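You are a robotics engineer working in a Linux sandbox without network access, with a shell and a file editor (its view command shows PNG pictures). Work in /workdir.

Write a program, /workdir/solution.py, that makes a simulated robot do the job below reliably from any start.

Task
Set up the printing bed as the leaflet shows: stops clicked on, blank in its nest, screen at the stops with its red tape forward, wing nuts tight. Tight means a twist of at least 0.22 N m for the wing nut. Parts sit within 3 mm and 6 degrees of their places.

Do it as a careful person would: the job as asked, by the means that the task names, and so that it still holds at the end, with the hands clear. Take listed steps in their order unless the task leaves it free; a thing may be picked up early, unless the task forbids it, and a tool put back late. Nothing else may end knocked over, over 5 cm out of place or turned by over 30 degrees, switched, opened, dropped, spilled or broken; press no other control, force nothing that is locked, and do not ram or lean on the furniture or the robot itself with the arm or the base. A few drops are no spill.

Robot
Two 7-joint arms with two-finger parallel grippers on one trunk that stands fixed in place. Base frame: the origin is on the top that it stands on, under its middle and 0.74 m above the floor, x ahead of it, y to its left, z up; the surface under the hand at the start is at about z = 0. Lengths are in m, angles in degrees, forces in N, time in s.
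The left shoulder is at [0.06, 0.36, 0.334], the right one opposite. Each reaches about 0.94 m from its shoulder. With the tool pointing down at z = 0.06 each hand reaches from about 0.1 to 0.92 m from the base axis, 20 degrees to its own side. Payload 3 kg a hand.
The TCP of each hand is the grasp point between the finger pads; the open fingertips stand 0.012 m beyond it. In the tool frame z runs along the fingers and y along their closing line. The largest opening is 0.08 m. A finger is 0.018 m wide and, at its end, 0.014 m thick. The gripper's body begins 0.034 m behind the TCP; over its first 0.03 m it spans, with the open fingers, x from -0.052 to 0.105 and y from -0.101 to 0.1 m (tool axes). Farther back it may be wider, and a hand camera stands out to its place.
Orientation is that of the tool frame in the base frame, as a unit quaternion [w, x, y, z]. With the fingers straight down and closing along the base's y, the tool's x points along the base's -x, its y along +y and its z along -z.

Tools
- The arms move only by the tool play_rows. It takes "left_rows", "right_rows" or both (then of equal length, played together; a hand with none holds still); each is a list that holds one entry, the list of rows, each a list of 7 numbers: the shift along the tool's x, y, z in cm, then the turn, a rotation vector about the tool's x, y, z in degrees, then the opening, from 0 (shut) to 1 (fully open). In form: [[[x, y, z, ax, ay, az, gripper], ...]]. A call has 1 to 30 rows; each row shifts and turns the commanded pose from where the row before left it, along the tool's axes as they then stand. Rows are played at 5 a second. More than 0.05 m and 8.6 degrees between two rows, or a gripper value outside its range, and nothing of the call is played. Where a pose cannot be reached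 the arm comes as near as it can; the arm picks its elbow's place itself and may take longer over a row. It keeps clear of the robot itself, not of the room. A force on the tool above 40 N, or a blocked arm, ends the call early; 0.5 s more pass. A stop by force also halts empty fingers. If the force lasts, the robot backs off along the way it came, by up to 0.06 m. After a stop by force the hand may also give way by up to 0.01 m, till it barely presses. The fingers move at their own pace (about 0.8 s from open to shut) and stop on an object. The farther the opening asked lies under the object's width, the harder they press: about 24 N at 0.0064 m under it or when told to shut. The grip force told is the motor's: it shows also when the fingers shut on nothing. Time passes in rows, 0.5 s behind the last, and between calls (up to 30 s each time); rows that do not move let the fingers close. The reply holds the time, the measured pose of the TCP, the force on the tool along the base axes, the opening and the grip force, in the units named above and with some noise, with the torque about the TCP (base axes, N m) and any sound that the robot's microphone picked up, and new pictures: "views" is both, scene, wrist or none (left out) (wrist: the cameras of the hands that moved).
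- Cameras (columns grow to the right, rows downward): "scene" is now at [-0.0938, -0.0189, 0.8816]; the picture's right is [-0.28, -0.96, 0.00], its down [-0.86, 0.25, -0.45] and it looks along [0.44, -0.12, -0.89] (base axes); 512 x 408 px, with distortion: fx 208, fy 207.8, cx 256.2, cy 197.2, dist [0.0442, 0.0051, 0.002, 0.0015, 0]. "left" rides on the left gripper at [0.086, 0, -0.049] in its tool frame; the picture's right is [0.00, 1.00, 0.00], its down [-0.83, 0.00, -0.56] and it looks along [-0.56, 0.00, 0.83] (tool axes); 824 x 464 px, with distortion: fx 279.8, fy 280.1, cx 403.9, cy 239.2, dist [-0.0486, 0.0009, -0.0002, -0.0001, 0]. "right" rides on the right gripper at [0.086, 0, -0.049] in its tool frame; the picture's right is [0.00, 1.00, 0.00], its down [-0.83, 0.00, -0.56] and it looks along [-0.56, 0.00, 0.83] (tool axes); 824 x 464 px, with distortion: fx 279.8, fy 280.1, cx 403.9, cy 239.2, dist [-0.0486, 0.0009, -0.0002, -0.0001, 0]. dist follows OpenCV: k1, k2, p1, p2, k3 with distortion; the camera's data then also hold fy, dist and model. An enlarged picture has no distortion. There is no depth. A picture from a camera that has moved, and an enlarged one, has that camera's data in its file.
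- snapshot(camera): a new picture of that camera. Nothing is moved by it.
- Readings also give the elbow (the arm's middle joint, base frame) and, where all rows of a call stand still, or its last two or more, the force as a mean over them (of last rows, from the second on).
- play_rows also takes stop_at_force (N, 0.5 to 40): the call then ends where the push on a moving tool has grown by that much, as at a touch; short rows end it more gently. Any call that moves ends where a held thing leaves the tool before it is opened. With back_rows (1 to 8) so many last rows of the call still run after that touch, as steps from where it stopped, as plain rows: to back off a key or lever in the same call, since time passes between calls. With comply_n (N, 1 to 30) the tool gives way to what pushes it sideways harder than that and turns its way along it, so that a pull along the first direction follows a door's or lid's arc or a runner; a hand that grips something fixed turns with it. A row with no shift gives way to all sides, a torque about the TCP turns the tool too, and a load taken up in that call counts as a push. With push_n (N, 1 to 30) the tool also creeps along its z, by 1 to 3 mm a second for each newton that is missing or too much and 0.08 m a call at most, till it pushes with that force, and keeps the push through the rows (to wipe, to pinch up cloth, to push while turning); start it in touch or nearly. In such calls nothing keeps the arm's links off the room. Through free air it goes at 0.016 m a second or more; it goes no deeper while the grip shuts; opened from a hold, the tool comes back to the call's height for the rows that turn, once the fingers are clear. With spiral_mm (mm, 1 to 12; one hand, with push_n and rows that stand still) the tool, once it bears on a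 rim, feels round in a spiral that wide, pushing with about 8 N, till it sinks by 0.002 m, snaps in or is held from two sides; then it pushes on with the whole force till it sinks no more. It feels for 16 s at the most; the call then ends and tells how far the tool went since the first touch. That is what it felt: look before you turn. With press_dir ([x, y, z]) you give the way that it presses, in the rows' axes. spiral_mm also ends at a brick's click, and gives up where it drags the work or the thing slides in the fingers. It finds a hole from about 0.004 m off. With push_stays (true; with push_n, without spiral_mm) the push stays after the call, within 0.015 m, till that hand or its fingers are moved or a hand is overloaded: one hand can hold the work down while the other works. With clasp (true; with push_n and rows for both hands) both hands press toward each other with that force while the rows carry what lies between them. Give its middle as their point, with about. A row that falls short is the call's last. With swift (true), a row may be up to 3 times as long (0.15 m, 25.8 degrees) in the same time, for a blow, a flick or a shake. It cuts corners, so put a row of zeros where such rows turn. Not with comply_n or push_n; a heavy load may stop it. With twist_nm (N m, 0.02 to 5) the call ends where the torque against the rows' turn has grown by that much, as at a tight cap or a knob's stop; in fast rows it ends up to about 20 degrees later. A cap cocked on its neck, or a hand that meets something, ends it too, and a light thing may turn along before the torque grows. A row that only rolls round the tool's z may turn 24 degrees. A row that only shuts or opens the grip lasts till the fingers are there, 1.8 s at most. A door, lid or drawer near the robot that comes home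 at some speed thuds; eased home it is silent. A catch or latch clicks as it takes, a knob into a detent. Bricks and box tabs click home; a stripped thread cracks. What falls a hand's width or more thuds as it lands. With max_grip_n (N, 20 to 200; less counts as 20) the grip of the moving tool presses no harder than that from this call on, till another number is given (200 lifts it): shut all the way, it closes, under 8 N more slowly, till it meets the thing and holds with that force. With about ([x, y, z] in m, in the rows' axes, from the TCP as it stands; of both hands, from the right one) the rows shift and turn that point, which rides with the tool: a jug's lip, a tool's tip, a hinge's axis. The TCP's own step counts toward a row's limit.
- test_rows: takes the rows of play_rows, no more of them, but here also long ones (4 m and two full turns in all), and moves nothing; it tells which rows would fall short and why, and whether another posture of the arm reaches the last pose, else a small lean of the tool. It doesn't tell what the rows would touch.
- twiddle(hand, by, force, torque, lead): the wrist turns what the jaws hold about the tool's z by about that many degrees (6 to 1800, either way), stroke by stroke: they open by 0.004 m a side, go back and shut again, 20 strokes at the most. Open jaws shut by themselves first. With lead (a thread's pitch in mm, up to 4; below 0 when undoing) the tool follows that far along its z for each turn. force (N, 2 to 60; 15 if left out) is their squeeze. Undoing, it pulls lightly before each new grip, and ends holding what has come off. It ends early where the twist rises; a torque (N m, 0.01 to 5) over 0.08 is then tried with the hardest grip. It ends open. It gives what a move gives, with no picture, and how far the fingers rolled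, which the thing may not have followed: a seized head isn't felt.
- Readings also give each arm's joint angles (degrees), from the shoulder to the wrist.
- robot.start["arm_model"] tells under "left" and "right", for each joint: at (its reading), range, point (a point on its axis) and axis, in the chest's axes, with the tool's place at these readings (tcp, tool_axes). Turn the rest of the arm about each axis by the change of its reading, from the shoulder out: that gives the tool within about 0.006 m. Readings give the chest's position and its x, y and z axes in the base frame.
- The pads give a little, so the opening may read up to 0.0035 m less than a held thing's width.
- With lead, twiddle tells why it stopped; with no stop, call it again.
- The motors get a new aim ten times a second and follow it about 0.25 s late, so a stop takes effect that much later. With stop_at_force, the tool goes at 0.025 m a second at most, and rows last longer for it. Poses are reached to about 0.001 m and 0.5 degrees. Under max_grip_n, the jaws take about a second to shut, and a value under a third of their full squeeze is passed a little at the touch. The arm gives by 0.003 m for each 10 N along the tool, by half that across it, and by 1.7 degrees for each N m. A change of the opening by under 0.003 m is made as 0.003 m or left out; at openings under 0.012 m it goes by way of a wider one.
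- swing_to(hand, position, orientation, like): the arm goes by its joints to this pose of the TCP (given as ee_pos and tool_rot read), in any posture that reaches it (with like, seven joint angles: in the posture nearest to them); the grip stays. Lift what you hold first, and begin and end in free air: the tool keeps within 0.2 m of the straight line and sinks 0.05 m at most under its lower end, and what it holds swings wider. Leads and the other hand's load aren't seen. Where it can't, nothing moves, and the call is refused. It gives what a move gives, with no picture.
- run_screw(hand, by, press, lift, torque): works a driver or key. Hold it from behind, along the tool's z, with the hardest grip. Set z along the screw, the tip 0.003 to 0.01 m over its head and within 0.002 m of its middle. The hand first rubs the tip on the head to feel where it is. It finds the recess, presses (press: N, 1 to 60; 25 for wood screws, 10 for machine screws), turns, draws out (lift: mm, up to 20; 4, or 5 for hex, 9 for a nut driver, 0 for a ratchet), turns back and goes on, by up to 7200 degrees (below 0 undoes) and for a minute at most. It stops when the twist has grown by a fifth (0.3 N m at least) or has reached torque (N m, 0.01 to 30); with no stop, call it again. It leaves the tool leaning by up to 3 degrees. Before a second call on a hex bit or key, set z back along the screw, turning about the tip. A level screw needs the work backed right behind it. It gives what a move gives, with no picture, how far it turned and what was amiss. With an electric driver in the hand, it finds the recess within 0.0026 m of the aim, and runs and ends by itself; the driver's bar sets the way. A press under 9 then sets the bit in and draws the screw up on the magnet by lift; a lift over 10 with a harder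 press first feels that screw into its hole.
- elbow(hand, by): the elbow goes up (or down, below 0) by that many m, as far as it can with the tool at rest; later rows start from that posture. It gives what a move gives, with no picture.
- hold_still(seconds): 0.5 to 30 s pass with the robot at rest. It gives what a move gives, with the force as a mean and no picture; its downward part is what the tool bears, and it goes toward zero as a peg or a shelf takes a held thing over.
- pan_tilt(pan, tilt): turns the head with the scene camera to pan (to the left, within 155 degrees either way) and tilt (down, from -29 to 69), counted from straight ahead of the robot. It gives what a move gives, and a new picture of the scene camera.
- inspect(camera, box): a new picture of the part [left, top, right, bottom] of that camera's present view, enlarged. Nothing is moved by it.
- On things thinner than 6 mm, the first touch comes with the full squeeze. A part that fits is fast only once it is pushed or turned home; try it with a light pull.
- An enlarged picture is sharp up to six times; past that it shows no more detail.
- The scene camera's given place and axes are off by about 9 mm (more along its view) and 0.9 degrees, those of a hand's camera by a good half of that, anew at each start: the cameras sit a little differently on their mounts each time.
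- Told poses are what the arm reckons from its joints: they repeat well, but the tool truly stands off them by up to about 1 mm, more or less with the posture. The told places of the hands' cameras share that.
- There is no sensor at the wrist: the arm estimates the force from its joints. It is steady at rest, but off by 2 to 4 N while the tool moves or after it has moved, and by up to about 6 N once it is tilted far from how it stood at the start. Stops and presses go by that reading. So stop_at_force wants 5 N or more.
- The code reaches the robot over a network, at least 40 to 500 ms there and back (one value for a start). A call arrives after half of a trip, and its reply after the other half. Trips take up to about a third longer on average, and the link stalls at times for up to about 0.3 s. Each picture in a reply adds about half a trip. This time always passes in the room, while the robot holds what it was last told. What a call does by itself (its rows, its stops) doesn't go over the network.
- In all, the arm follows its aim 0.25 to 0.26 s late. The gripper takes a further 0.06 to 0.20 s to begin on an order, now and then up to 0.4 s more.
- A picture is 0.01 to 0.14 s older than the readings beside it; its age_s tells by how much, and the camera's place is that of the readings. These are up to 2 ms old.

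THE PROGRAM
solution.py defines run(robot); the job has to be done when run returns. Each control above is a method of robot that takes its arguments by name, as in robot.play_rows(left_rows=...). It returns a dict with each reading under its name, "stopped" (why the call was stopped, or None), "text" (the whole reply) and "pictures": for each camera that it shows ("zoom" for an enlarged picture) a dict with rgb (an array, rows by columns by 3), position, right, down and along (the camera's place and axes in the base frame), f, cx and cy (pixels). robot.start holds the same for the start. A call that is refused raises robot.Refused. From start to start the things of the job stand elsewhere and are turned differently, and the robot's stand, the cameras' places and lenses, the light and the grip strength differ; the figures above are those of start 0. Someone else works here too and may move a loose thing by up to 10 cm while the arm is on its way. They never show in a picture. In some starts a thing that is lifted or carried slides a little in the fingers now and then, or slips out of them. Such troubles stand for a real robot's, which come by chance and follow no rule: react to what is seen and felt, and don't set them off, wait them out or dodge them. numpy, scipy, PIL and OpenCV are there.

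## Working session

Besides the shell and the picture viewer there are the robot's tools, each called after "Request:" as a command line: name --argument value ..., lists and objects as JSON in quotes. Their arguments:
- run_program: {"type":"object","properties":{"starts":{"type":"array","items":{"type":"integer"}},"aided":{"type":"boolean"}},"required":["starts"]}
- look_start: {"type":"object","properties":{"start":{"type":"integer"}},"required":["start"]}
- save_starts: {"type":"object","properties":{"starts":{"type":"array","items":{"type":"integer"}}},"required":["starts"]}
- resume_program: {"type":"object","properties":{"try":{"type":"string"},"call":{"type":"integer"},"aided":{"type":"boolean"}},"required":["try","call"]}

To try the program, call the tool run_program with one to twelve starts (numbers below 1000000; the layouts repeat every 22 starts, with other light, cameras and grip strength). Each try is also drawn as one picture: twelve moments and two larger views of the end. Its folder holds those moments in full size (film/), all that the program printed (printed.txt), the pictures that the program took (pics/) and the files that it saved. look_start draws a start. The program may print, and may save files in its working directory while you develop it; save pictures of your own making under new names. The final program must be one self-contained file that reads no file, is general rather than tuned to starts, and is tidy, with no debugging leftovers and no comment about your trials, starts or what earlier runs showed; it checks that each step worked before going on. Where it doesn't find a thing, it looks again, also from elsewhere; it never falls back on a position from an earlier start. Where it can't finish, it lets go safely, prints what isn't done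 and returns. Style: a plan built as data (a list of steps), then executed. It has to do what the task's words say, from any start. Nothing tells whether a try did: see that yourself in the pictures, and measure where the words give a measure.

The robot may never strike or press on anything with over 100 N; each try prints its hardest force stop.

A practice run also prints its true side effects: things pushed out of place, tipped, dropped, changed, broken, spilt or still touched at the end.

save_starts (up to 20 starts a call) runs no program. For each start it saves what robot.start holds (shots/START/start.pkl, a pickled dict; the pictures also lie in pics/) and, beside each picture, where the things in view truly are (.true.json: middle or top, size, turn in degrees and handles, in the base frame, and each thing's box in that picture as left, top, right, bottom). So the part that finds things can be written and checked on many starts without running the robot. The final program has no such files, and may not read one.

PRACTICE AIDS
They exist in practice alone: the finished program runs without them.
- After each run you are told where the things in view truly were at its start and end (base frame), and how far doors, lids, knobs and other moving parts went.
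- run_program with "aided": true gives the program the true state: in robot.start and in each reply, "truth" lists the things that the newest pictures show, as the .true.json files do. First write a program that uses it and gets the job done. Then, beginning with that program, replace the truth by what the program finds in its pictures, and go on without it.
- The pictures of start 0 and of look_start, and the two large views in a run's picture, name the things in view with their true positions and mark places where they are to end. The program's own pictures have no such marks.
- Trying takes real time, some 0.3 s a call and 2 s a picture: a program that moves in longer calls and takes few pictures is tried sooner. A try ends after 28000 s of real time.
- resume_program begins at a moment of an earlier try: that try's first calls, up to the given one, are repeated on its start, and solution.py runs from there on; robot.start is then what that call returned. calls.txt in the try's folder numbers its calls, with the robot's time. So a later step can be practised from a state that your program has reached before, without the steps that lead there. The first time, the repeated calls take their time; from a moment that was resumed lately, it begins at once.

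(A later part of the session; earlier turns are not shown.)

View /tmp/m.png

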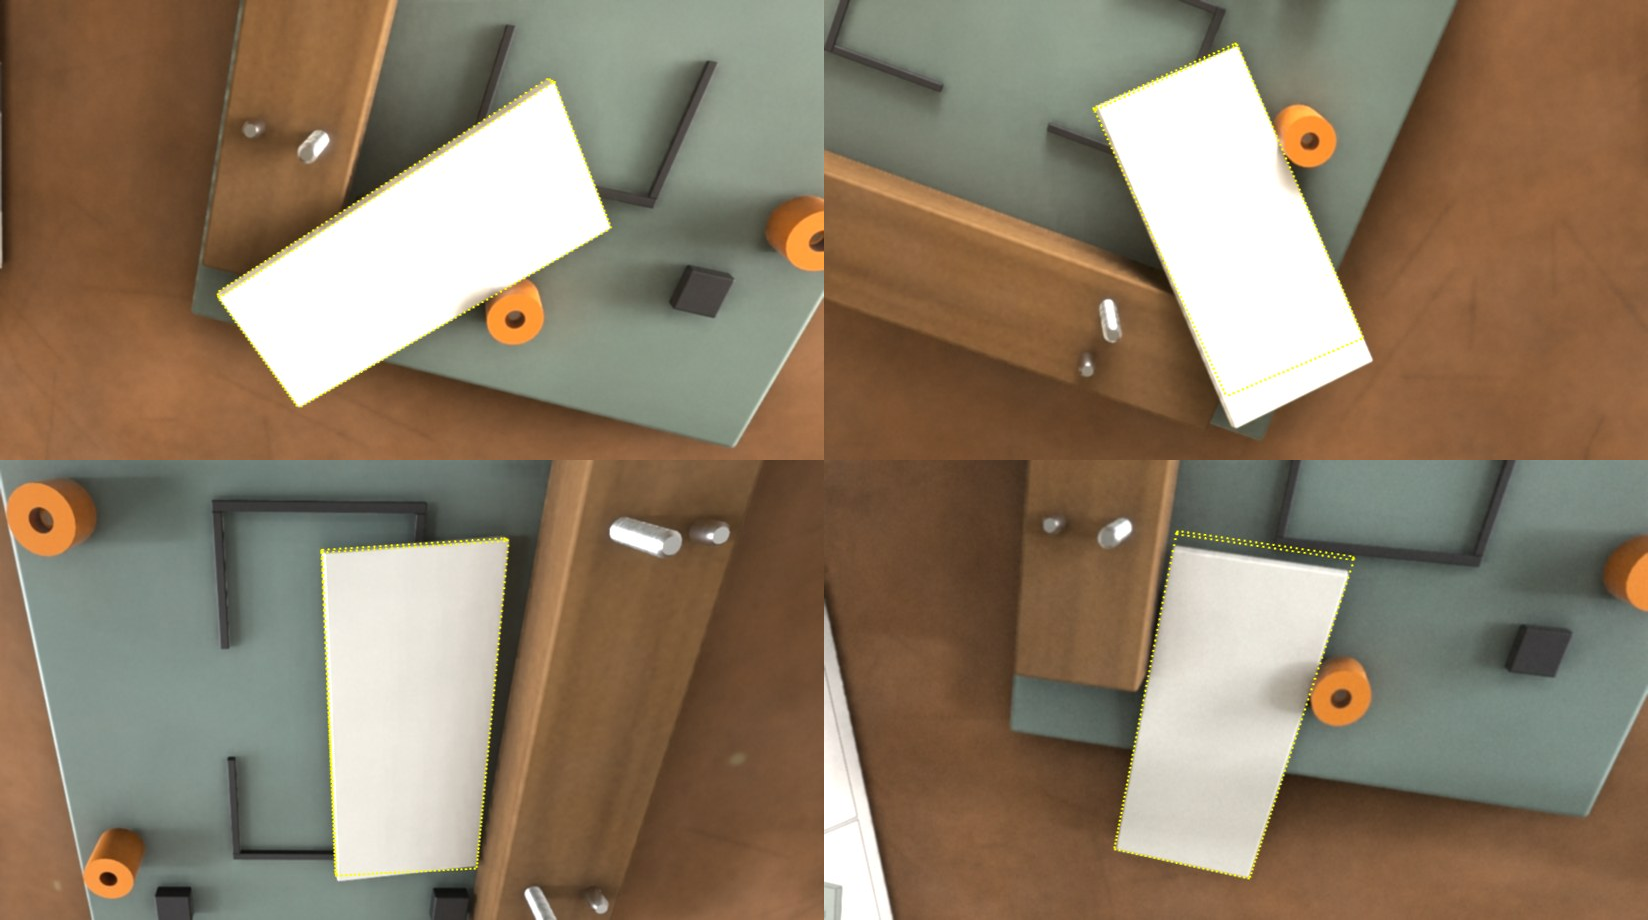

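```bash
cd /workdir; wc -l src/*.py; cat src/10_geometry.py src/20_parts.py src/25_kinds.py src/27_steps.py
```

```text
  175 src/10_geometry.py
   53 src/20_parts.py
  169 src/25_kinds.py
   38 src/27_steps.py
  121 src/30_view.py
   53 src/35_fit.py
  200 src/36_find.py
  252 src/40_arm.py
  136 src/50_plan.py
  237 src/60_crew.py
  260 src/70_hands.py
  279 src/80_job.py
   15 src/90_main.py
 1988 total
"""Sets up the printing bed: three stops, the blank, the screen, two straps and two wing nuts.

The hand cameras find each part by its colour and fix its pose by fitting its known shape to the edges in the picture.
PLAN lists the steps. For each one a hand takes a part (setting it down once more if it lies badly for its seat),
lines it up over the seat by sight, leads it in by feel and finishes the step: a stop is pressed till it clicks, a
wing nut is turned till it is tight, and any other part is checked by sight. After a setback the step starts afresh
from what is then seen.
"""
import contextlib
import functools
import itertools
import operator
from typing import NamedTuple

import cv2
import numpy as np
from scipy import ndimage
from scipy.spatial import ConvexHull
from scipy.spatial.transform import Rotation

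MM = 0.001
X, Y, Z = np.eye(3)


# ---------------------------------------------------------------- poses and solids

def shift(x=0.0, y=0.0, z=0.0):
    pose = np.eye(4)
    pose[:3, 3] = x, y, z
    return pose


def turn(axis, degrees):
    pose = np.eye(4)
    pose[:3, :3] = Rotation.from_rotvec(np.radians(degrees) * np.asarray(axis)).as_matrix()
    return pose


def nudge(step):
    """The pose made of a shift (m) and a rotation vector (rad)."""
    pose = shift(*step[:3])
    pose[:3, :3] = Rotation.from_rotvec(step[3:]).as_matrix()
    return pose


def step_of(pose):
    return np.r_[pose[:3, 3], Rotation.from_matrix(pose[:3, :3]).as_rotvec()]


def inverse(pose):
    return np.linalg.inv(pose)


def moved(pose, points):
    return np.asarray(points, float) @ pose[:3, :3].T + pose[:3, 3]


def flat(x, y, yaw, z=0.0):
    return shift(x, y, z) @ turn(Z, yaw)


def yaw_of(pose):
    return float(np.degrees(np.arctan2(-pose[0, 1], pose[1, 1])))


def apart(a, b):
    """Distance (m) and angle (degrees) between two poses."""
    step = step_of(inverse(a) @ b)
    return np.linalg.norm(step[:3]), np.degrees(np.linalg.norm(step[3:]))


def angle_between(a, b):
    return float(np.degrees(np.arccos(np.clip(np.dot(a, b), -1, 1))))


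def tool_at(point, yaw, pitch=0.0):
    """Fingers down; a positive pitch leans the hand so that its camera rises."""
    return flat(point[0], point[1], yaw, point[2]) @ turn(Y, 180 + pitch)


def raised(pose, height):
    return shift(z=height) @ pose


class Solid:
    """A convex body, given by its corners in mm. Of a plain one only the outline shows."""

    def __init__(self, corners, plain=False):
        points = np.asarray(corners, float) * MM
        hull = ConvexHull(points)
        self.corners = points[hull.vertices]
        self.planes = np.unique(hull.equations.round(7), axis=0)
        edges = []
        for face, (triangle, others) in enumerate(zip(hull.simplices, hull.neighbors)):
            for k, other in enumerate(others):
                first, second = hull.equations[face, :3], hull.equations[other, :3]
                if face < other and first @ second < 0.9999:
                    edges.append([*points[np.delete(triangle, k)], first, second])
        self.edges = np.array(edges)
        self.creases = ((self.edges[:, 2] * self.edges[:, 3]).sum(1) < 0.8) & (not plain)

    def hides(self, points, eye):
        start = points @ self.planes[:, :3].T + self.planes[:, 3] + 0.03 * MM
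        rate = (eye - points) @ self.planes[:, :3].T
        cut = -start / np.where(np.abs(rate) < 1e-12, 1e-12, rate)
        enter = np.where(rate <= -1e-12, cut, 0).max(1)
        leave = np.where(rate > -1e-12, cut, 1).min(1)
        return np.maximum(enter, 0) < np.minimum(leave, 1)


def box(x0, x1, y0, y1, z0, z1, plain=False):
    return Solid(list(itertools.product((x0, x1), (y0, y1), (z0, z1))), plain)


def circle(x, y, z, radius, sides=32):
    a = np.arange(sides) * 2 * np.pi / sides
    return np.c_[x + radius * np.cos(a), y + radius * np.sin(a), np.full(sides, z)]


def post(x, y, radius, z0, z1, chamfer=0.0):
    rings = [(z0, radius), (z1 - chamfer, radius), (z1, radius - chamfer)]
    return Solid(np.vstack([circle(x, y, z, r) for z, r in rings]), plain=chamfer > 0)


def oblong(x0, x1, y0, y1, z):
    return [(x0, y0, z), (x1, y0, z), (x1, y1, z), (x0, y1, z)]


def rim(corners, normal):
    """Edges of a closed line (mm) that is drawn on a face with this normal."""
    points = np.asarray(corners, float) * MM
    normals = np.tile(np.asarray(normal, float), (len(points), 1))
    return np.stack([points, np.roll(points, 1, 0), normals, normals], 1)


class Shape:
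    """Convex solids and lines on their faces."""

    def __init__(self, solids, rims=()):
        self.solids, self.rims = list(solids), list(rims)
        self.corners = np.vstack([s.corners for s in solids])
        self.edges = np.concatenate([s.edges for s in solids] + list(rims))
        self.drawn = np.concatenate([s.creases for s in solids] + [np.ones(len(r), bool) for r in rims])

    def joined(self, other, pose):
        """This shape with another one on it."""
        solids = [Solid(moved(pose, s.corners) / MM, not s.creases.any()) for s in other.solids]
        rims = [np.concatenate([moved(pose, r[:, :2]), r[:, 2:] @ pose[:3, :3].T], 1) for r in other.rims]
        return Shape(self.solids + solids, self.rims + rims)

    def marked(self, line):
        """This shape with nothing drawn but the given line."""
        shape = Shape(self.solids, [line])
        shape.edges, shape.drawn = line, np.ones(len(line), bool)
        return shape

    def hides(self, points, eye):
        return np.any([s.hides(points, eye) for s in self.solids], 0)

    def outline(self, eye, spacing):
        """Points on the edges that show from the eye, and the edges' directions there."""
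        start, end, first, second = self.edges.transpose(1, 0, 2)
        front = ((eye - start) * first).sum(1) > 0, ((eye - start) * second).sum(1) > 0
        seen = (front[0] != front[1]) | (front[0] & self.drawn)
        if not seen.any():
            return np.zeros((0, 3)), np.zeros((0, 3))
        start, along = start[seen], (end - start)[seen]
        length = np.linalg.norm(along, axis=1)
        ends = np.cumsum(length)
        marks = np.arange(spacing / 2, ends[-1], spacing)
        edge = np.searchsorted(ends, marks)
        share = 1 - (ends[edge] - marks) / length[edge]
        points = start[edge] + along[edge] * share[:, None]
        free = ~self.hides(points, eye)
        return points[free], (along / length[:, None])[edge][free]


# ---------------------------------------------------------------- the parts (mm)
# The bed's frame: origin on the bench under the nest's middle, the rail toward +y.

PLATE, PADS, RAIL, PIN_TOP, STUD_TOP = 21.0, 27.8, 47.0, 35.0, 74.0
PINS = [(-104.6, 0.0), (-60.0, -74.6), (60.0, -74.6)]
STUDS = [(-60.0, 78.1), (60.0, 78.1)]
HEEL, BLOCK = 21.0, 12.0
SIDES = (-1, 1)

BED = Shape(
    [box(-138.9, 138.9, -92.4, 115.7, 0, PLATE, plain=True), box(-109.8, 109.8, 66, 110.7, PLATE, RAIL - 0.4)]
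    + [box(a * 60.85, a * 63.8, -31.3, 31.3, PLATE, PLATE + 2.45, plain=True) for a in SIDES]
    + [box(a * 20.1, a * 60.85, b * 28.3, b * 31.3, PLATE, PLATE + 2.45, plain=True) for a in SIDES for b in SIDES]
    + [box(a * 79.2, a * 92.8, b * 49.2, b * 62.8, PLATE, PADS - 0.2, plain=True) for a in SIDES for b in SIDES]
    + [post(x, y, 3, PLATE, PIN_TOP - 0.5, chamfer=1) for x, y in PINS]
    + [post(x, y, 3, RAIL, STUD_TOP - 0.8, chamfer=1) for x, y in STUDS]
    + [post(x, y + HEEL, 3, RAIL, RAIL + 10.5, chamfer=1) for x, y in STUDS])

STOP = Shape([post(0, 0, 9, -10, 10)], [rim(circle(0, 0, 10 * a, 3.2), a * Z) for a in SIDES])

BLANK = Shape([box(-59.9, 59.9, -27.4, 27.4, -2.4, 2.4)])

WOOD = Shape([box(-50, 50, -22, 22, -BLOCK, 0)])
PATCH = Shape([box(-20, 20, -20, 20, 0, 22)])

TAPE = rim(oblong(-25, 25, -64, -48, 10), Z)[::2]
SCREEN = Shape([box(-95, 95, a * 47, a * 65, -10, 10) for a in SIDES]
               + [box(a * 77, a * 95, -47, 47, -10, 10) for a in SIDES]
               + [box(-80, 80, -50, 50, -9.9, -9.2, plain=True)],
               [rim(oblong(-69, 69, -38.5, 38.5, -9.2), Z), TAPE])

HEEL_HOLE = rim(circle(0, HEEL, 5, 3.5), Z)
STRAP = Shape([Solid(np.vstack([circle(9 * a, 27 * b, 5 * c, 3, 16)
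                                for a in SIDES for b in SIDES for c in SIDES]), plain=True)],
              [rim(circle(0, 0, 5, 3.5), Z), HEEL_HOLE])

# A wing nut's frame: origin in the middle of its seat, z up the bore, the wings along y.
WING = [(6.5, 2.1), (17.6, 8.4), (17.6, 17.8), (16.8, 19.7), (14.8, 20.6), (10.9, 20.6), (6.8, 11.6)]
NUT = Shape([post(0, 0, 7.5, 0, 12)]
            + [Solid([(1.9 * b, a * y, z) for y, z in WING for b in SIDES]) for a in SIDES],
            [rim(circle(0, 0, 12, 3.4), Z), rim(circle(0, 0, 0, 3.4), -Z)])


def hand_shape(opening):
    """Fingers, body, side box and camera in the tool frame, for an opening in m."""
    gap = opening / MM / 2
    fingers = [box(-9, 9, a * gap, a * (gap + 14), -9, 12) for a in SIDES]
    knuckles = [box(-10, 10, a * (gap + 8), a * (gap + 25), -34, -9) for a in SIDES]
    return Shape(fingers + knuckles + [
        box(-20, 20, -101, 101, -60, -34), box(-28, 28, -104, 104, -110, -60),
        box(-52, -25, -22, 22, -85, -46), box(80, 106, -16, 16, -85, -50), box(25, 113, -16, 16, -105, -63)])


# ---------------------------------------------------------------- how the parts lie, look and are held

def at(x, y, z):
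    return shift(x * MM, y * MM, z * MM)


class Grasp(NamedTuple):
    """The tool's pose over a resting part, the width held, the opening on the way there, the pitch to set it down at.

    Its use is to "fit" the part to the bed, to "right" it, to "tip" it onto its side or to "shunt" it elsewhere.
    Before the jaws shut the hand sinks on by `dip`, so that the fingertips touch the support.
    """
    tool: np.ndarray
    width: float
    gape: float
    use: str
    pitch: float
    cost: float
    dip: float


def pinches(x, y, tips, yaws, pitches, width, spare, use, flip=0, cost=0.0, back=0):
    """Grasps whose lowest finger corner stands `tips` mm high, over the point x, y or `back` mm short of it.

    With `tips` at 0 they feel for the support. The hand's pitch changes by `flip` before the part is set down.
    """
    grasps, (tips, dip) = [], (tips, 0) if tips else (1.5, 2.5)
    for yaw, pitch in itertools.product(yaws, pitches):
        sine, cosine = np.sin(np.radians(pitch)), np.cos(np.radians(pitch))
        ahead = (12 * sine - 9 * np.sign(pitch) * cosine) * min(1.0, abs(pitch) / 45) + back * np.sign(pitch)
        centre = np.array([ahead, 0, tips + 12 * cosine + 9 * abs(sine)]) * MM
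        tool = at(x, y, 0) @ turn(Z, yaw) @ tool_at(centre, 0, pitch)
        grasps.append(Grasp(tool, width * MM, (width + spare) * MM, use, pitch + flip,
                            cost + abs(pitch) / 30, dip * MM))
    return grasps


def resting(shape, pose):
    """The pose, shifted so that the shape stands on the level with its middle over the origin."""
    corners = moved(pose, shape.corners)
    low, high = corners.min(0), corners.max(0)
    return shift(*-(low + high)[:2] / 2, -low[2]) @ pose


class Lie(NamedTuple):
    """A way to rest: the part's pose on its support, the turn after which it looks the same, its grasps."""
    pose: np.ndarray
    period: float
    grasps: list


class Kind(NamedTuple):
    """`patch` is where its colour shows from above: half length, half width and height in mm.

    Its edges have to show with the quality `sure`; `mark` is what tells it from its half-turned twin.
    """
    name: str
    number: int
    shape: Shape
    colour: str
    patch: tuple
    sure: float
    lies: list
    mark: Shape = None


ROUND = range(0, 360, 30)

BEDS = Kind("bed", 1, BED, "plate", (139, 104, 21), 0.35, [Lie(np.eye(4), 360, [])])

STANDING_STOP_SHUNTS = (pinches(0, 0, 3, ROUND, (0, -29, 45), 18, 20, "shunt")
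                        + pinches(0, 0, 2, ROUND, [52], 18, 20, "shunt", cost=3, back=4))
LYING_STOP_SHUNTS = (pinches(0, 0, 2, (0, 90, 180, 270), (0, -29, 45), 19, 20, "shunt")
                     + pinches(0, 0, 2, ROUND, (-29, 52), 26, 20, "shunt", cost=5, back=2))

STOPS = Kind("stop", 3, STOP, "orange", (9, 9, 12), 0.4, [
    Lie(at(0, 0, 10), 0, pinches(0, 0, 7.5, ROUND, [0], 18, 20, "fit")
        + pinches(0, 0, 6, ROUND, (-20, 22), 18, 20, "fit", cost=0.5) + STANDING_STOP_SHUNTS),
    Lie(at(0, 0, 8.3) @ turn(Y, 90), 180,
        pinches(0, 0, 1.5, (0, 180), [45], 18, 20, "right", flip=-73)
        + pinches(0, 0, 1.5, (0, 180), [-28], 18, 20, "right", flip=73) + LYING_STOP_SHUNTS)])

# A stop looks the same from both ends, but clicks only one way up. These lies are known, never seen.
STOP_ON_HEAD = Lie(at(0, 0, 10) @ turn(Y, 180), 0,
                   pinches(0, 0, 2, ROUND, [45], 18, 20, "tip", flip=-73)
                   + pinches(0, 0, 2, ROUND, [-28], 18, 20, "tip", flip=73) + STANDING_STOP_SHUNTS)
STOP_ON_SIDE = Lie(at(0, 0, 8.3) @ turn(Y, 90), 360,
                   pinches(0, 0, 1.5, [0], [45], 18, 20, "right", flip=-73)
                   + pinches(0, 0, 1.5, [180], [-28], 18, 20, "right", flip=73) + LYING_STOP_SHUNTS)

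BLANKS = Kind("blank", 1, BLANK, "white", (60, 27.5, 5), 0.55, [
    Lie(at(0, 0, 2.5), 180, pinches(0, 0, 1, (0, 180), [0], 55, 22, "fit")
        + pinches(0, 0, 0.5, (0, 180), (-15, 20), 55, 22, "fit", cost=2)
        + pinches(0, 0, 0.5, (0, 180), (0, -15, 20, 40), 55, 22, "shunt"))])

SCREENS = Kind("screen", 1, SCREEN, "blue", (69, 38.5, 1), 0.4, [
    Lie(at(0, 0, 10), 180, pinches(0, -56, 3.5, (0, 180), (0, -15), 18, 22, "fit")
        + pinches(0, -56, 3.5, (0, 180), (15, 30), 18, 22, "fit", cost=1)
        + pinches(0, 56, 3.5, (0, 180), (0, 25), 18, 22, "shunt"))], SCREEN.marked(TAPE))

STRAPS = Kind("strap", 2, STRAP, "black", (12, 30, 8), 0.45, [
    Lie(at(0, 0, 5), 180, pinches(0, 0, 2, (90, 270), (0, -15, 15, 30), 24, 22, "fit")
        + pinches(0, 0, 1.5, (90, 270), (0, -29, 45), 24, 22, "shunt")
        + pinches(0, 0, 2, (0, 180), (0, -29, 45), 60, 18, "shunt")),
    Lie(at(0, 0, 12) @ turn(Y, 90), 180,
        pinches(0, 0, 4, (0, 180), [40], 60, 18, "right", flip=-68)
        + pinches(0, 0, 4, (0, 180), [-25], 60, 18, "right", flip=68)
        + pinches(0, 0, 8, (90, 270), (0, -29, 45), 10, 20, "shunt")
        + pinches(0, 0, 4, (0, 180), [0], 60, 18, "shunt"))], STRAP.marked(HEEL_HOLE))

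NUT_SHUNTS = (pinches(2.5, 0, 0, (0, 180), (0, -15, 15, -29, 30, 45), 36, 20, "shunt")
              + pinches(-2, 0, 0, (90, 270), (0, -29, 20, 45), 20, 22, "shunt", cost=2)
              + pinches(0, 0, 0, (0, 90, 180, 270), [52], 36, 20, "shunt", cost=3)
              + pinches(0, 0, 0, range(15, 360, 30), (-29, 52), 36, 20, "shunt", cost=5.5)
              + pinches(0, 0, 0, ROUND, (-29, 52), 36, 20, "shunt", cost=5.5)
              + pinches(0, 0, 0, ROUND, [52], 36, 20, "shunt", cost=10, back=4))
LYING_NUT_GRASPS = (pinches(2.5, 0, 0, [0], [45], 36, 20, "right", flip=-72)
                    + pinches(2.5, 0, 0, [0], [38], 36, 20, "right", flip=-65)
                    + pinches(2.5, 0, 0, [180], [-27], 36, 20, "right", flip=70, cost=0.5) + NUT_SHUNTS)

NUTS = Kind("wing nut", 2, NUT, "metal", (12, 12, 9), 0.4, [
    Lie(np.eye(4), 180, pinches(0, 0, 3.5, (90, 270), [0], 15, 22, "fit")
        + pinches(0, 0, 2, (90, 270), (0, -29, 20, 45), 15, 22, "shunt")
        + pinches(0, 0, 4, (0, 180), (0, -29, 45), 36, 20, "shunt", cost=4)),
    *(Lie(resting(NUT, turn(Y, 90) @ turn(Z, roll)), 360, LYING_NUT_GRASPS) for roll in (0, -16, 16)),
    Lie(resting(NUT, turn(Y, 122)), 360,
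        pinches(3.5, 0, 0, [0], (10, 25, 45), 36, 20, "right", flip=-38)
        + pinches(3.5, 0, 0, [180], (-25, -10, 5), 36, 20, "right", flip=38) + NUT_SHUNTS),
    Lie(resting(NUT, turn(Y, 180)), 180,
        pinches(0, 0, 0, (0, 180), [45], 36, 20, "right", flip=-73)
        + pinches(0, 0, 0, (0, 180), [-28], 36, 20, "right", flip=73) + NUT_SHUNTS)])

PARTS = (SCREENS, BLANKS, STRAPS, STOPS, NUTS)


class Thing:
    """A part that rests somewhere; `frame` stands under it, and is level unless the part leans on something."""

    def __init__(self, kind, lie, frame, quality=0.0):
        self.kind, self.lie, self.frame, self.quality = kind, lie, frame, quality
        self.pose = frame @ lie.pose
        self.corners = moved(self.pose, kind.shape.corners)
        self.base = flat(*frame[:2, 3], yaw_of(frame), self.corners[:, 2].min())

    def grasps(self):
        """Its lie's grasps; where it leans, also the same ones with a hand that does not lean along."""
        grasps = list(self.lie.grasps)
        if angle_between(self.frame[:3, 2], Z) > 4:
            upright = np.eye(4)
            upright[:3, :3] = self.frame[:3, :3].T @ self.base[:3, :3]
            for grasp in self.lie.grasps:
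                pivot = shift(*moved(grasp.tool, 6 * MM * Z))
                tool = pivot @ upright @ inverse(pivot) @ grasp.tool
                use = "shunt" if grasp.use == "fit" else grasp.use
                grasps.append(grasp._replace(tool=tool, use=use, cost=grasp.cost + 1))
        return grasps

    def snatches(self):
        """For a tight corner: pinches from every side and off its middle, with the jaws barely wider than it."""
        grasps = []
        for yaw, aside in itertools.product(range(0, 360, 15), (0, -6, 6, -12, 12)):
            corners = moved(inverse(self.base @ turn(Z, yaw)), self.corners) / MM
            low, high = corners.min(0), corners.max(0)
            x, y, _ = moved(turn(Z, yaw), (low + high) / 2 + aside * X)
            if (high - low)[1] < 70 and abs(aside) < (high - low)[0] / 2:
                grasps += pinches(x, y, 0, [yaw], (0, -25, 35, 52), (high - low)[1], 8, "shunt", cost=abs(aside))
        return [grasp._replace(tool=inverse(self.frame) @ self.base @ grasp.tool) for grasp in grasps]


# ---------------------------------------------------------------- the plan

class Step(NamedTuple):
    """A part and its seat on the bed.

    `way_in` leads from where the part is lined up down into the seat, in mm from the seat.
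    It counts as in when it has come within `slack` mm; the jaws then open to `release` mm.
    `turns` are the turns about its axis that leave it as good, and `finish` is what ends the step.
    """
    name: str
    kind: Kind
    seat: np.ndarray
    way_in: list
    slack: float
    release: float
    turns: tuple = (0,)
    finish: str = "confirm"


ONTO_PIN = [(0, 0, 18), (0, 0, 15.5), (0, 0, 2.5)]
INTO_NEST = [(0, 0, 8), (0, 0, 4), (0, 0, -0.5)]
UP_TO_STOPS = [(1.5, -2, 24), (1.5, -2, 16), (1.5, 0.7, 15.5), (1.5, 0.7, 8), (0.8, 0.2, 1), (0, 0, -1)]
OVER_STUD = [(0, 0, 32), (0, 0, 28), (0, 0, -0.5)]
ONTO_THREAD = [(0, 0, 22), (0, 0, 18), (0, 0, 7)]

PLAN = [
    Step("side stop", STOPS, at(*PINS[0], PLATE + 10), ONTO_PIN, 8, 34, ROUND, "click"),
    Step("first front stop", STOPS, at(*PINS[1], PLATE + 10), ONTO_PIN, 8, 34, ROUND, "click"),
    Step("second front stop", STOPS, at(*PINS[2], PLATE + 10), ONTO_PIN, 8, 34, ROUND, "click"),
    Step("blank", BLANKS, at(0, 0, PLATE + 2.5), INTO_NEST, 1.7, 68, (0, 180)),
    Step("screen", SCREENS, at(0, 0, PADS + 10), UP_TO_STOPS, 2.5, 34),
    Step("first strap", STRAPS, at(*STUDS[0], RAIL + 5.5), OVER_STUD, 4, 40),
    Step("second strap", STRAPS, at(*STUDS[1], RAIL + 5.5), OVER_STUD, 4, 40),
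    Step("first wing nut", NUTS, at(*STUDS[0], RAIL + 10.7), ONTO_THREAD, 10.5, 48, ROUND, "screw_down"),
    Step("second wing nut", NUTS, at(*STUDS[1], RAIL + 10.7), ONTO_THREAD, 10.5, 48, ROUND, "screw_down"),
]
```

```bash
cd /workdir; cat src/30_view.py src/35_fit.py src/36_find.py
```

```text
# ---------------------------------------------------------------- pictures and edge fitting

def told_pose(picture):
    u, _, v = np.linalg.svd(np.c_[picture["right"], picture["down"], picture["along"]])
    pose = shift(*picture["position"])
    pose[:3, :3] = u @ v
    return pose


class View:
    """A picture with its camera. `fix` is the camera's true seat in its told frame."""

    def __init__(self, picture, fix=np.eye(4), blockers=()):
        self.rgb = cv2.GaussianBlur(np.asarray(picture["rgb"], np.float32), (0, 0), 0.8)
        self.size = np.array(self.rgb.shape[1::-1])
        self.told, self.fix = told_pose(picture), fix
        self.focal = np.array([picture["f"], picture.get("fy", picture["f"])])
        self.centre = np.array([picture["cx"], picture["cy"]]) - 0.5
        self.bend = np.asarray(picture.get("dist", np.zeros(5)), float)
        self.blockers = list(blockers)

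    @property
    def pose(self):
        return self.told @ self.fix

    def pixels(self, local):
        """Pixels of points in the camera's frame; far off for what it cannot see."""
        depth = np.maximum(local[..., 2], 1e-6)
        x, y = local[..., 0] / depth, local[..., 1] / depth
        r2 = np.minimum(x * x + y * y, 5.0)
        k1, k2, p1, p2, k3 = self.bend
        gain = 1 + r2 * (k1 + r2 * (k2 + r2 * k3))
        bent = np.stack([x * gain + 2 * p1 * x * y + p2 * (r2 + 2 * x * x),
                         y * gain + 2 * p2 * x * y + p1 * (r2 + 2 * y * y)], -1)
        return np.where(r2[..., None] < 5.0, bent * self.focal + self.centre, -1e4)

    def project(self, points):
        return self.pixels(moved(inverse(self.pose), points))

    def inside(self, pixels, margin=2):
        return ((pixels >= margin) & (pixels <= self.size - 1 - margin)).all(-1)

    def blocked(self, points, bodies):
        hidden = np.zeros(len(points), bool)
        for shape, pose in bodies:
            back = inverse(pose)
            hidden |= shape.hides(moved(back, points), moved(back, self.pose[:3, 3]))
        return hidden

    def colours(self, pixels):
        grid = pixels.reshape(len(pixels), -1, 2).astype(np.float32)
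        taken = cv2.remap(self.rgb, grid, None, cv2.INTER_LINEAR, borderMode=cv2.BORDER_REPLICATE)
        return taken.reshape(*pixels.shape[:-1], 3)

    def scale(self, point):
        """Pixels per metre at this point."""
        return self.focal[0] / max(moved(inverse(self.pose), point)[2], 0.03)


class Edges:
    """Where a shape's edges should show in a view, and where they do show."""

    STEP = 0.5

    def __init__(self, view, shape, pose, reach, others=()):
        self.view = view
        scale = view.scale(pose[:3, 3])
        self.grain = max(1.0, scale * 0.2 * MM)
        reach = float(np.clip(reach * scale, 2.0, 40.0))
        points, along = shape.outline(moved(inverse(pose), view.pose[:3, 3]), 4 / scale)
        pixels = view.project(moved(pose, points))
        keep = view.inside(pixels, reach + 2)
        keep[keep] = ~view.blocked(moved(pose, points[keep]), view.blockers)
        self.possible = keep.sum()
        keep[keep] = ~view.blocked(moved(pose, points[keep]), others)
        self.points, pixels = points[keep], pixels[keep]
        tangent = view.project(moved(pose, self.points + along[keep] * 1e-4)) - pixels
        tangent /= np.linalg.norm(tangent, axis=1, keepdims=True) + 1e-12
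        self.normal = tangent[:, ::-1] * [1, -1]
        self.found, self.strength, self.off = pixels, np.zeros(len(pixels)), np.zeros(len(pixels))
        if len(pixels):
            self.search(pixels, tangent, reach)

    def search(self, pixels, tangent, reach):
        span = np.arange(-reach - 1.5, reach + 1.51, self.STEP)
        line = pixels[:, None] + span[:, None] * self.normal[:, None]
        profile = sum(self.view.colours(line + k * tangent[:, None]) for k in (-1.5, 0, 1.5)) / 3
        slope = np.linalg.norm(profile[:, 4:] - profile[:, :-4], axis=2)
        level = profile.mean((1, 2))[:, None] + 30
        slope, span = slope / level, span[2:-2]
        peak = (slope[:, 1:-1] >= slope[:, :-2]) & (slope[:, 1:-1] >= slope[:, 2:])
        merit = peak * np.sqrt(slope[:, 1:-1]) * np.exp(-0.5 * (span[1:-1] / (0.7 * reach)) ** 2)
        best, row = merit.argmax(1) + 1, np.arange(len(pixels))
        before, top, after = slope[row, best - 1], slope[row, best], slope[row, best + 1]
        fine = np.clip(0.5 * (before - after) / (before - 2 * top + after - 1e-9), -0.5, 0.5)
        self.off = span[best] + fine * self.STEP
        self.found = pixels + self.off[:, None] * self.normal
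        self.strength = np.clip((top - 0.04) / 0.16, 0, 1) * (merit.max(1) > 0)

    def misses(self, pose, fix=None):
        camera = self.view.pose if fix is None else self.view.told @ fix
        pixels = self.view.pixels(moved(inverse(camera) @ pose, self.points))
        return ((pixels - self.found) * self.normal).sum(1)


def robust_step(misses, strength, start, spread, width):
    """Least squares that ignores outliers and keeps each unknown within about its spread."""
    free = np.flatnonzero(spread > 0)
    values = start.copy()
    base = misses(values)
    probes = np.eye(len(values))[free] * 1e-5
    slopes = np.stack([(misses(values + p) - base) / 1e-5 for p in probes], 1)
    step = np.zeros(len(free))
    for loosen in (3, 2, 1, 1, 1):
        weight = strength / (1 + ((base + slopes @ step) / (width * loosen)) ** 2) ** 2 / 4
        normal = slopes.T @ (slopes * weight[:, None]) + np.diag(spread[free] ** -2.0)
        step = -np.linalg.solve(normal, slopes.T @ (weight * base) + start[free] / spread[free] ** 2)
    values[free] += step
    return values


ON_BENCH = np.array([0.02, 0.02, 0, 0, 0, 0.5])


class Fit:
    """A shape's pose, drawn to the edges in some views. It may move about `frame` by `spread`.

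    `quality` tells how well its edges show, and `bared` the share of them that the others leave in sight.
    """

    def __init__(self, views, shape, pose, spread=ON_BENCH, reaches=(5, 3, 1.5, 0.8), frame=None, others=()):
        frame = shift(*pose[:3, 3]) if frame is None else frame
        within, values = inverse(frame) @ pose, np.zeros(6)
        self.pose, self.quality, self.bared = pose, 0.0, 0.0
        for reach in reaches:
            edges = [Edges(view, shape, self.pose, reach * MM, others) for view in views]
            strength = np.concatenate([e.strength for e in edges])
            if len(strength) < 8:
                return

            def misses(step):
                return np.concatenate([e.misses(frame @ nudge(step) @ within) / e.grain for e in edges])

            values = robust_step(misses, strength, values, spread, max(0.8, 0.6 * reach))
            self.pose = frame @ nudge(values) @ within
        self.bared = len(strength) / sum(e.possible for e in edges)
        self.quality = float(np.mean(strength * np.exp(-0.5 * (misses(values) / 0.8) ** 2)))


def calibrate(views, bed, doubt):
    """The bed's pose and the camera's true seat that together explain views from several sides, and how well."""
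    spread = np.r_[doubt, doubt, 0.0003, 0.002, 0.002, 5 * doubt, [0.005] * 3, [0.012] * 3]

    def descend(values):
        for reach in (8, 6, 4, 2.5, 1.5, 1, 1):
            for view in views:
                view.fix = nudge(values[6:])
            edges = [Edges(view, BED, bed @ nudge(values[:6]), reach * MM) for view in views]

            def misses(step):
                return np.concatenate([e.misses(bed @ nudge(step[:6]), nudge(step[6:])) for e in edges])

            strength = np.concatenate([e.strength for e in edges])
            values = robust_step(misses, strength, values, spread, max(0.7, 0.6 * reach))
        return float(np.mean(strength * np.exp(-0.5 * (misses(values) / 0.8) ** 2))), values

    best = descend(np.zeros(12))
    for values in np.random.default_rng(0).normal(0, 1, (16, 12)) * np.minimum(spread, 0.03) * 0.5:
        if best[0] < 0.66:
            best = max(best, descend(values + best[1]), key=operator.itemgetter(0))
    quality, values = max(best, descend(best[1]), key=operator.itemgetter(0))
    return bed @ nudge(values[:6]), nudge(values[6:]), quality


# ---------------------------------------------------------------- finding things by their colour

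CELL = 2 * MM
QUALITY = operator.attrgetter("quality")
SURE, CERTAIN = 0.4, 0.55


def ramp(values, low, high):
    return np.clip((values - low) / (high - low), 0, 1)


def tones(rgb):
    """Warmth, greenness and lightness, as logarithms."""
    red, green, blue = np.moveaxis(np.log(rgb + 8), -1, 0)
    return np.stack([(red - blue) / 2, green - (red + blue) / 2, green], -1)


def bench_tone(view):
    pixels = tones(view.rgb[::4, ::4]).reshape(-1, 3)
    warmth = np.percentile(pixels[:, 0], 80)
    return np.median(pixels[np.abs(pixels[:, 0] - warmth) < 0.09], 0)


def evidence(colour, tone):
    """How well tones, taken against the bench's, suit a colour."""
    warm, green, light = np.moveaxis(tone, -1, 0)
    grey = ramp(warm, -0.1, -0.2) * ramp(warm, -0.54, -0.44)
    return {
        "plate": lambda: grey * ramp(green, 0.015, 0.045) * ramp(light, -0.6, -0.3),
        "blue": lambda: ramp(warm, -0.42, -0.54),
        "white": lambda: grey * ramp(light, 0.25, 0.5) * ramp(green, 0.07, 0.04),
        "black": lambda: grey * ramp(light, 0.1, -0.15) * ramp(green, 0.06, 0.03),
        "orange": lambda: ramp(warm, 0.05, 0.13) * ramp(green, -0.25, -0.15),
        "metal": lambda: ramp(warm, -0.06, -0.16) * ramp(warm, -0.5, -0.42) * ramp(np.abs(green), 0.06, 0.035),
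        "bench": lambda: ramp(np.abs(warm), 0.11, 0.07) * ramp(np.abs(green), 0.07, 0.045),
    }[colour]()


def ground(area, cell, z):
    """A level grid of points (x by y by 3) over the area x0, x1, y0, y1."""
    x, y = np.meshgrid(np.arange(*area[:2], cell), np.arange(*area[2:], cell), indexing="ij")
    return np.stack([x, y, np.full_like(x, z)], -1)


def covered(view, bodies, margin):
    """The part of the picture that these bodies take up."""
    mask = np.zeros(view.rgb.shape[:2], np.uint8)
    for shape, pose in bodies:
        for solid in shape.solids:
            pixels = view.project(moved(pose, solid.corners))
            pixels = pixels[(np.abs(pixels) < 5000).all(1)]
            if len(pixels) > 2:
                cv2.fillConvexPoly(mask, cv2.convexHull(pixels.round().astype(np.int32)), 1)
    return cv2.dilate(mask, np.ones((2 * margin + 1,) * 2, np.uint8))


def from_above(view, points, known):
    """The tones at the points, taken against the bench's, and which points show beside the known bodies."""
    pixels = view.project(points)
    shown = view.inside(pixels)
    column, row = np.where(shown[..., None], pixels, 0).round().astype(int).transpose(2, 0, 1)
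    shown &= covered(view, [*view.blockers, *known], 4)[row, column] == 0
    return tones(view.colours(pixels)) - bench_tone(view), shown


def stencil(kind, yaw):
    """Weights over the kind's patch of colour and over a band round it."""
    length, width = np.array(kind.patch[:2]) * MM
    reach = np.ceil((np.hypot(length, width) + 20 * MM) / CELL) * CELL
    points = moved(turn(Z, -yaw), ground((-reach, reach + CELL / 2) * 2, CELL, 0))
    x, y = points[..., 0], points[..., 1]
    beyond = np.hypot(x, y) - length if length == width else np.maximum(np.abs(x) - length, np.abs(y) - width)
    inner, outer = beyond < 0, (beyond > 9 * MM) & (beyond < 18 * MM)
    if kind is BEDS:
        rail = (np.abs(x) < 105 * MM) & (np.abs(y - 76 * MM) < 18 * MM)
        inner, outer = inner & ~rail & ((np.abs(x) > 105 * MM) | (y < 40 * MM)), outer | rail
    return np.float32(inner / inner.sum()), np.float32(outer / outer.sum())


def sightings(view, kind, area, least, known=()):
    """Places in the area, best first, where the view shows a patch like this kind's: score, point, yaw."""
    points = ground(area, CELL, kind.patch[2] * MM)
    tone, shown = from_above(view, points, known)
    shade = np.float32(evidence(kind.colour, tone) * shown)
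    stray = np.float32(shade + 0.35 * (1 - ramp(tone[..., 0], -0.15, -0.08) * shown))
    step = 360 if kind.patch[0] == kind.patch[1] else 7.5 if kind.patch[0] > 50 else 15
    yaws = np.arange(0, kind.lies[0].period or 360, step)
    scores = np.array([cv2.filter2D(shade, -1, inner) - cv2.filter2D(stray, -1, outer)
                       for inner, outer in (stencil(kind, yaw) for yaw in yaws)])
    best, found = ndimage.gaussian_filter(scores.max(0), 0.7), []
    while best.max() > least and len(found) < 8:
        place = np.unravel_index(best.argmax(), best.shape)
        found.append((best[place], points[place], yaws[scores[:, place[0], place[1]].argmax()]))
        best[np.linalg.norm(points - points[place], axis=2) < (min(kind.patch[:2]) + 12) * MM] = -1
    return found


def settle(views, thing, reaches, others=(), give=0.0):
    """The thing, drawn to its edges while it stays on its support, or seems to within about `give`."""
    spread = np.array([0.02, 0.02, give, 0, 0, 0.5 if thing.lie.period else 0])
    fit = Fit(views, thing.kind.shape, thing.pose, spread, reaches, thing.base, others)
    sunk = (thing.pose - fit.pose)[2, 3]
    quality = fit.quality * min(1, fit.bared / 0.7) * ramp(abs(sunk), 4 * MM, 2 * MM)
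    return Thing(thing.kind, thing.lie, raised(fit.pose, sunk) @ inverse(thing.lie.pose), quality)


def as_known(found, known):
    """A thing as it was found; a stop that rests much as it did keeps what was known about its ends."""
    if known.lie is STOP_ON_HEAD or known.lie is STOP_ON_SIDE:
        for yaw in (0, 180):
            twin = Thing(known.kind, known.lie, found.frame @ turn(Z, yaw), found.quality)
            axis = twin.pose[:3, 2]
            if abs(axis @ found.pose[:3, 2]) > 0.9 and axis @ known.pose[:3, 2] > 0.5:
                return twin
    return found


def leaning(view, thing, tilt, reaches, others):
    """The thing, tilted and drawn to its edges, with its lowest corner kept on the support."""
    shape, middle = thing.kind.shape, shift(*thing.corners.mean(0)) @ turn(Z, yaw_of(thing.frame))
    spread = np.array([0.02, 0.02, 0.005, 0.3, 0.3, 0.5])
    pose = Fit([view], shape, middle @ tilt @ inverse(middle) @ thing.pose, spread, reaches, middle, others).pose
    corners = moved(pose, shape.corners)
    low = corners[corners[:, 2].argmin()]
    sight = low - view.pose[:3, 3]
    pose = shift(*sight * (thing.base[2, 3] - low[2]) / sight[2]) @ pose
    rests = [(lie, pose @ turn(Z, yaw) @ inverse(lie.pose)) for lie in thing.kind.lies for yaw in (0, 180)]
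    lie, frame = max(rests, key=lambda rest: rest[1][2, 2])
    return settle([view], Thing(thing.kind, lie, frame), (1.5, 0.8), others)


def is_beside(thing, others, gap):
    """Whether one of the other bodies stands up within this distance of the thing."""
    points = moved(thing.pose, skin(thing.kind.shape.solids, 8 * MM))
    points[:, 2] = np.maximum(points[:, 2], thing.base[2, 3] + 1.5 * MM)
    room = Room(list(others))
    tops = room.halves[:, 2] - room.backs[:, 2, 3]
    return room.to_boxes(points, tops > thing.base[2, 3] + 1 * MM).min(initial=1.0) < gap


def oriented(views, thing, others=()):
    """Of a thing and its half-turned twin, the one whose mark shows."""
    if thing.kind.mark is None:
        return thing
    twins = [thing, Thing(thing.kind, thing.lie, thing.frame @ turn(Z, 180), thing.quality)]
    marks = [Fit(views, thing.kind.mark, twin.pose, np.full(6, 1e-4), (0.6,), others=others) for twin in twins]
    return twins[np.argmax([mark.quality for mark in marks])]


def recognise(view, kind, frames, others=()):
    """The best way in which a thing of this kind, resting at about one of the frames, explains the view."""
    guesses = []
    for frame, lie in itertools.product(frames, kind.lies):
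        yaws = range(0, lie.period or 1, 30) if kind.patch[0] == kind.patch[1] else [0]
        guesses += [Thing(kind, lie, frame @ turn(Z, yaw)) for yaw in yaws]
    size = max(kind.patch[:2]) / 10
    rough, fine = (4 + size, 3 + size / 2, 2.5), (3, 2, 1.2, 0.8)
    guesses = sorted((settle([view], guess, rough, others) for guess in guesses), key=QUALITY)[-4:]
    guesses = [settle([view], guess, fine, others) for guess in guesses]
    best = max(guesses, key=QUALITY)
    if best.quality < CERTAIN and is_beside(best, others, 12 * MM):
        tilts = [turn(axis, degrees) for axis in (X, Y) for degrees in (-28, -12, 12, 28)]
        rivals = (leaning(view, guess, tilt, rough + fine, others) for guess in guesses for tilt in tilts)
        best = max([best, *(rival for rival in rivals
                            if rival.quality > best.quality + 0.08 and is_beside(rival, others, 3 * MM))], key=QUALITY)
    return oriented([view], best, others)


class Land:
    """The bench as the views show it: its walls, and a bound on the height of whatever else stands on it."""

    AREA, CELL = (-0.2, 1.1, -1.2, 1.4), 0.01

    def __init__(self, views, known):
        points = ground(self.AREA, self.CELL, 0)
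        bare = seen = np.zeros(points.shape[:2], bool)
        for view in views:
            tone, shown = from_above(view, points, known)
            bare, seen = bare | shown & (evidence("bench", tone) > 0.3), seen | shown
        square = np.ones((3, 3), bool)
        bare = ndimage.binary_opening(ndimage.binary_closing(bare), square)
        labels, _ = ndimage.label(bare | ~seen & ndimage.binary_fill_holes(seen))
        bare &= labels == np.bincount(labels[bare]).argmax()
        x, y = points[bare].T[:2] / MM
        (right, left), front = np.percentile(y, [0.1, 99.9]), x.max()
        self.walls = Shape([box(-300, 1500, left, left + 500, 0, 1500), box(-300, 1500, right - 500, right, 0, 1500),
                            box(front, front + 500, -1500, 1500, 0, 1500)])
        taken = ndimage.binary_opening(seen & ~bare & (points[..., 0] > 0.25), square)
        broad = ndimage.binary_opening(taken, np.ones((12, 12), bool))
        broad = ndimage.binary_dilation(ndimage.binary_dilation(broad, square, 4, taken), square[:1])
        sloping = np.minimum(2 * self.CELL * np.cumsum(np.maximum.accumulate(broad, 0), 0), 0.28)
        height = np.maximum(0.03 * (taken & ~ndimage.binary_dilation(broad, square)), sloping)
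        levels = np.arange(0, 0.46, self.CELL)
        self.field = self.CELL * (ndimage.distance_transform_edt(levels >= height[..., None]) - 0.7)

    def gaps(self, points):
        cells = (points - [*self.AREA[::2], 0]) / self.CELL
        return ndimage.map_coordinates(self.field, np.moveaxis(cells, -1, 0), order=1, mode="nearest")
```

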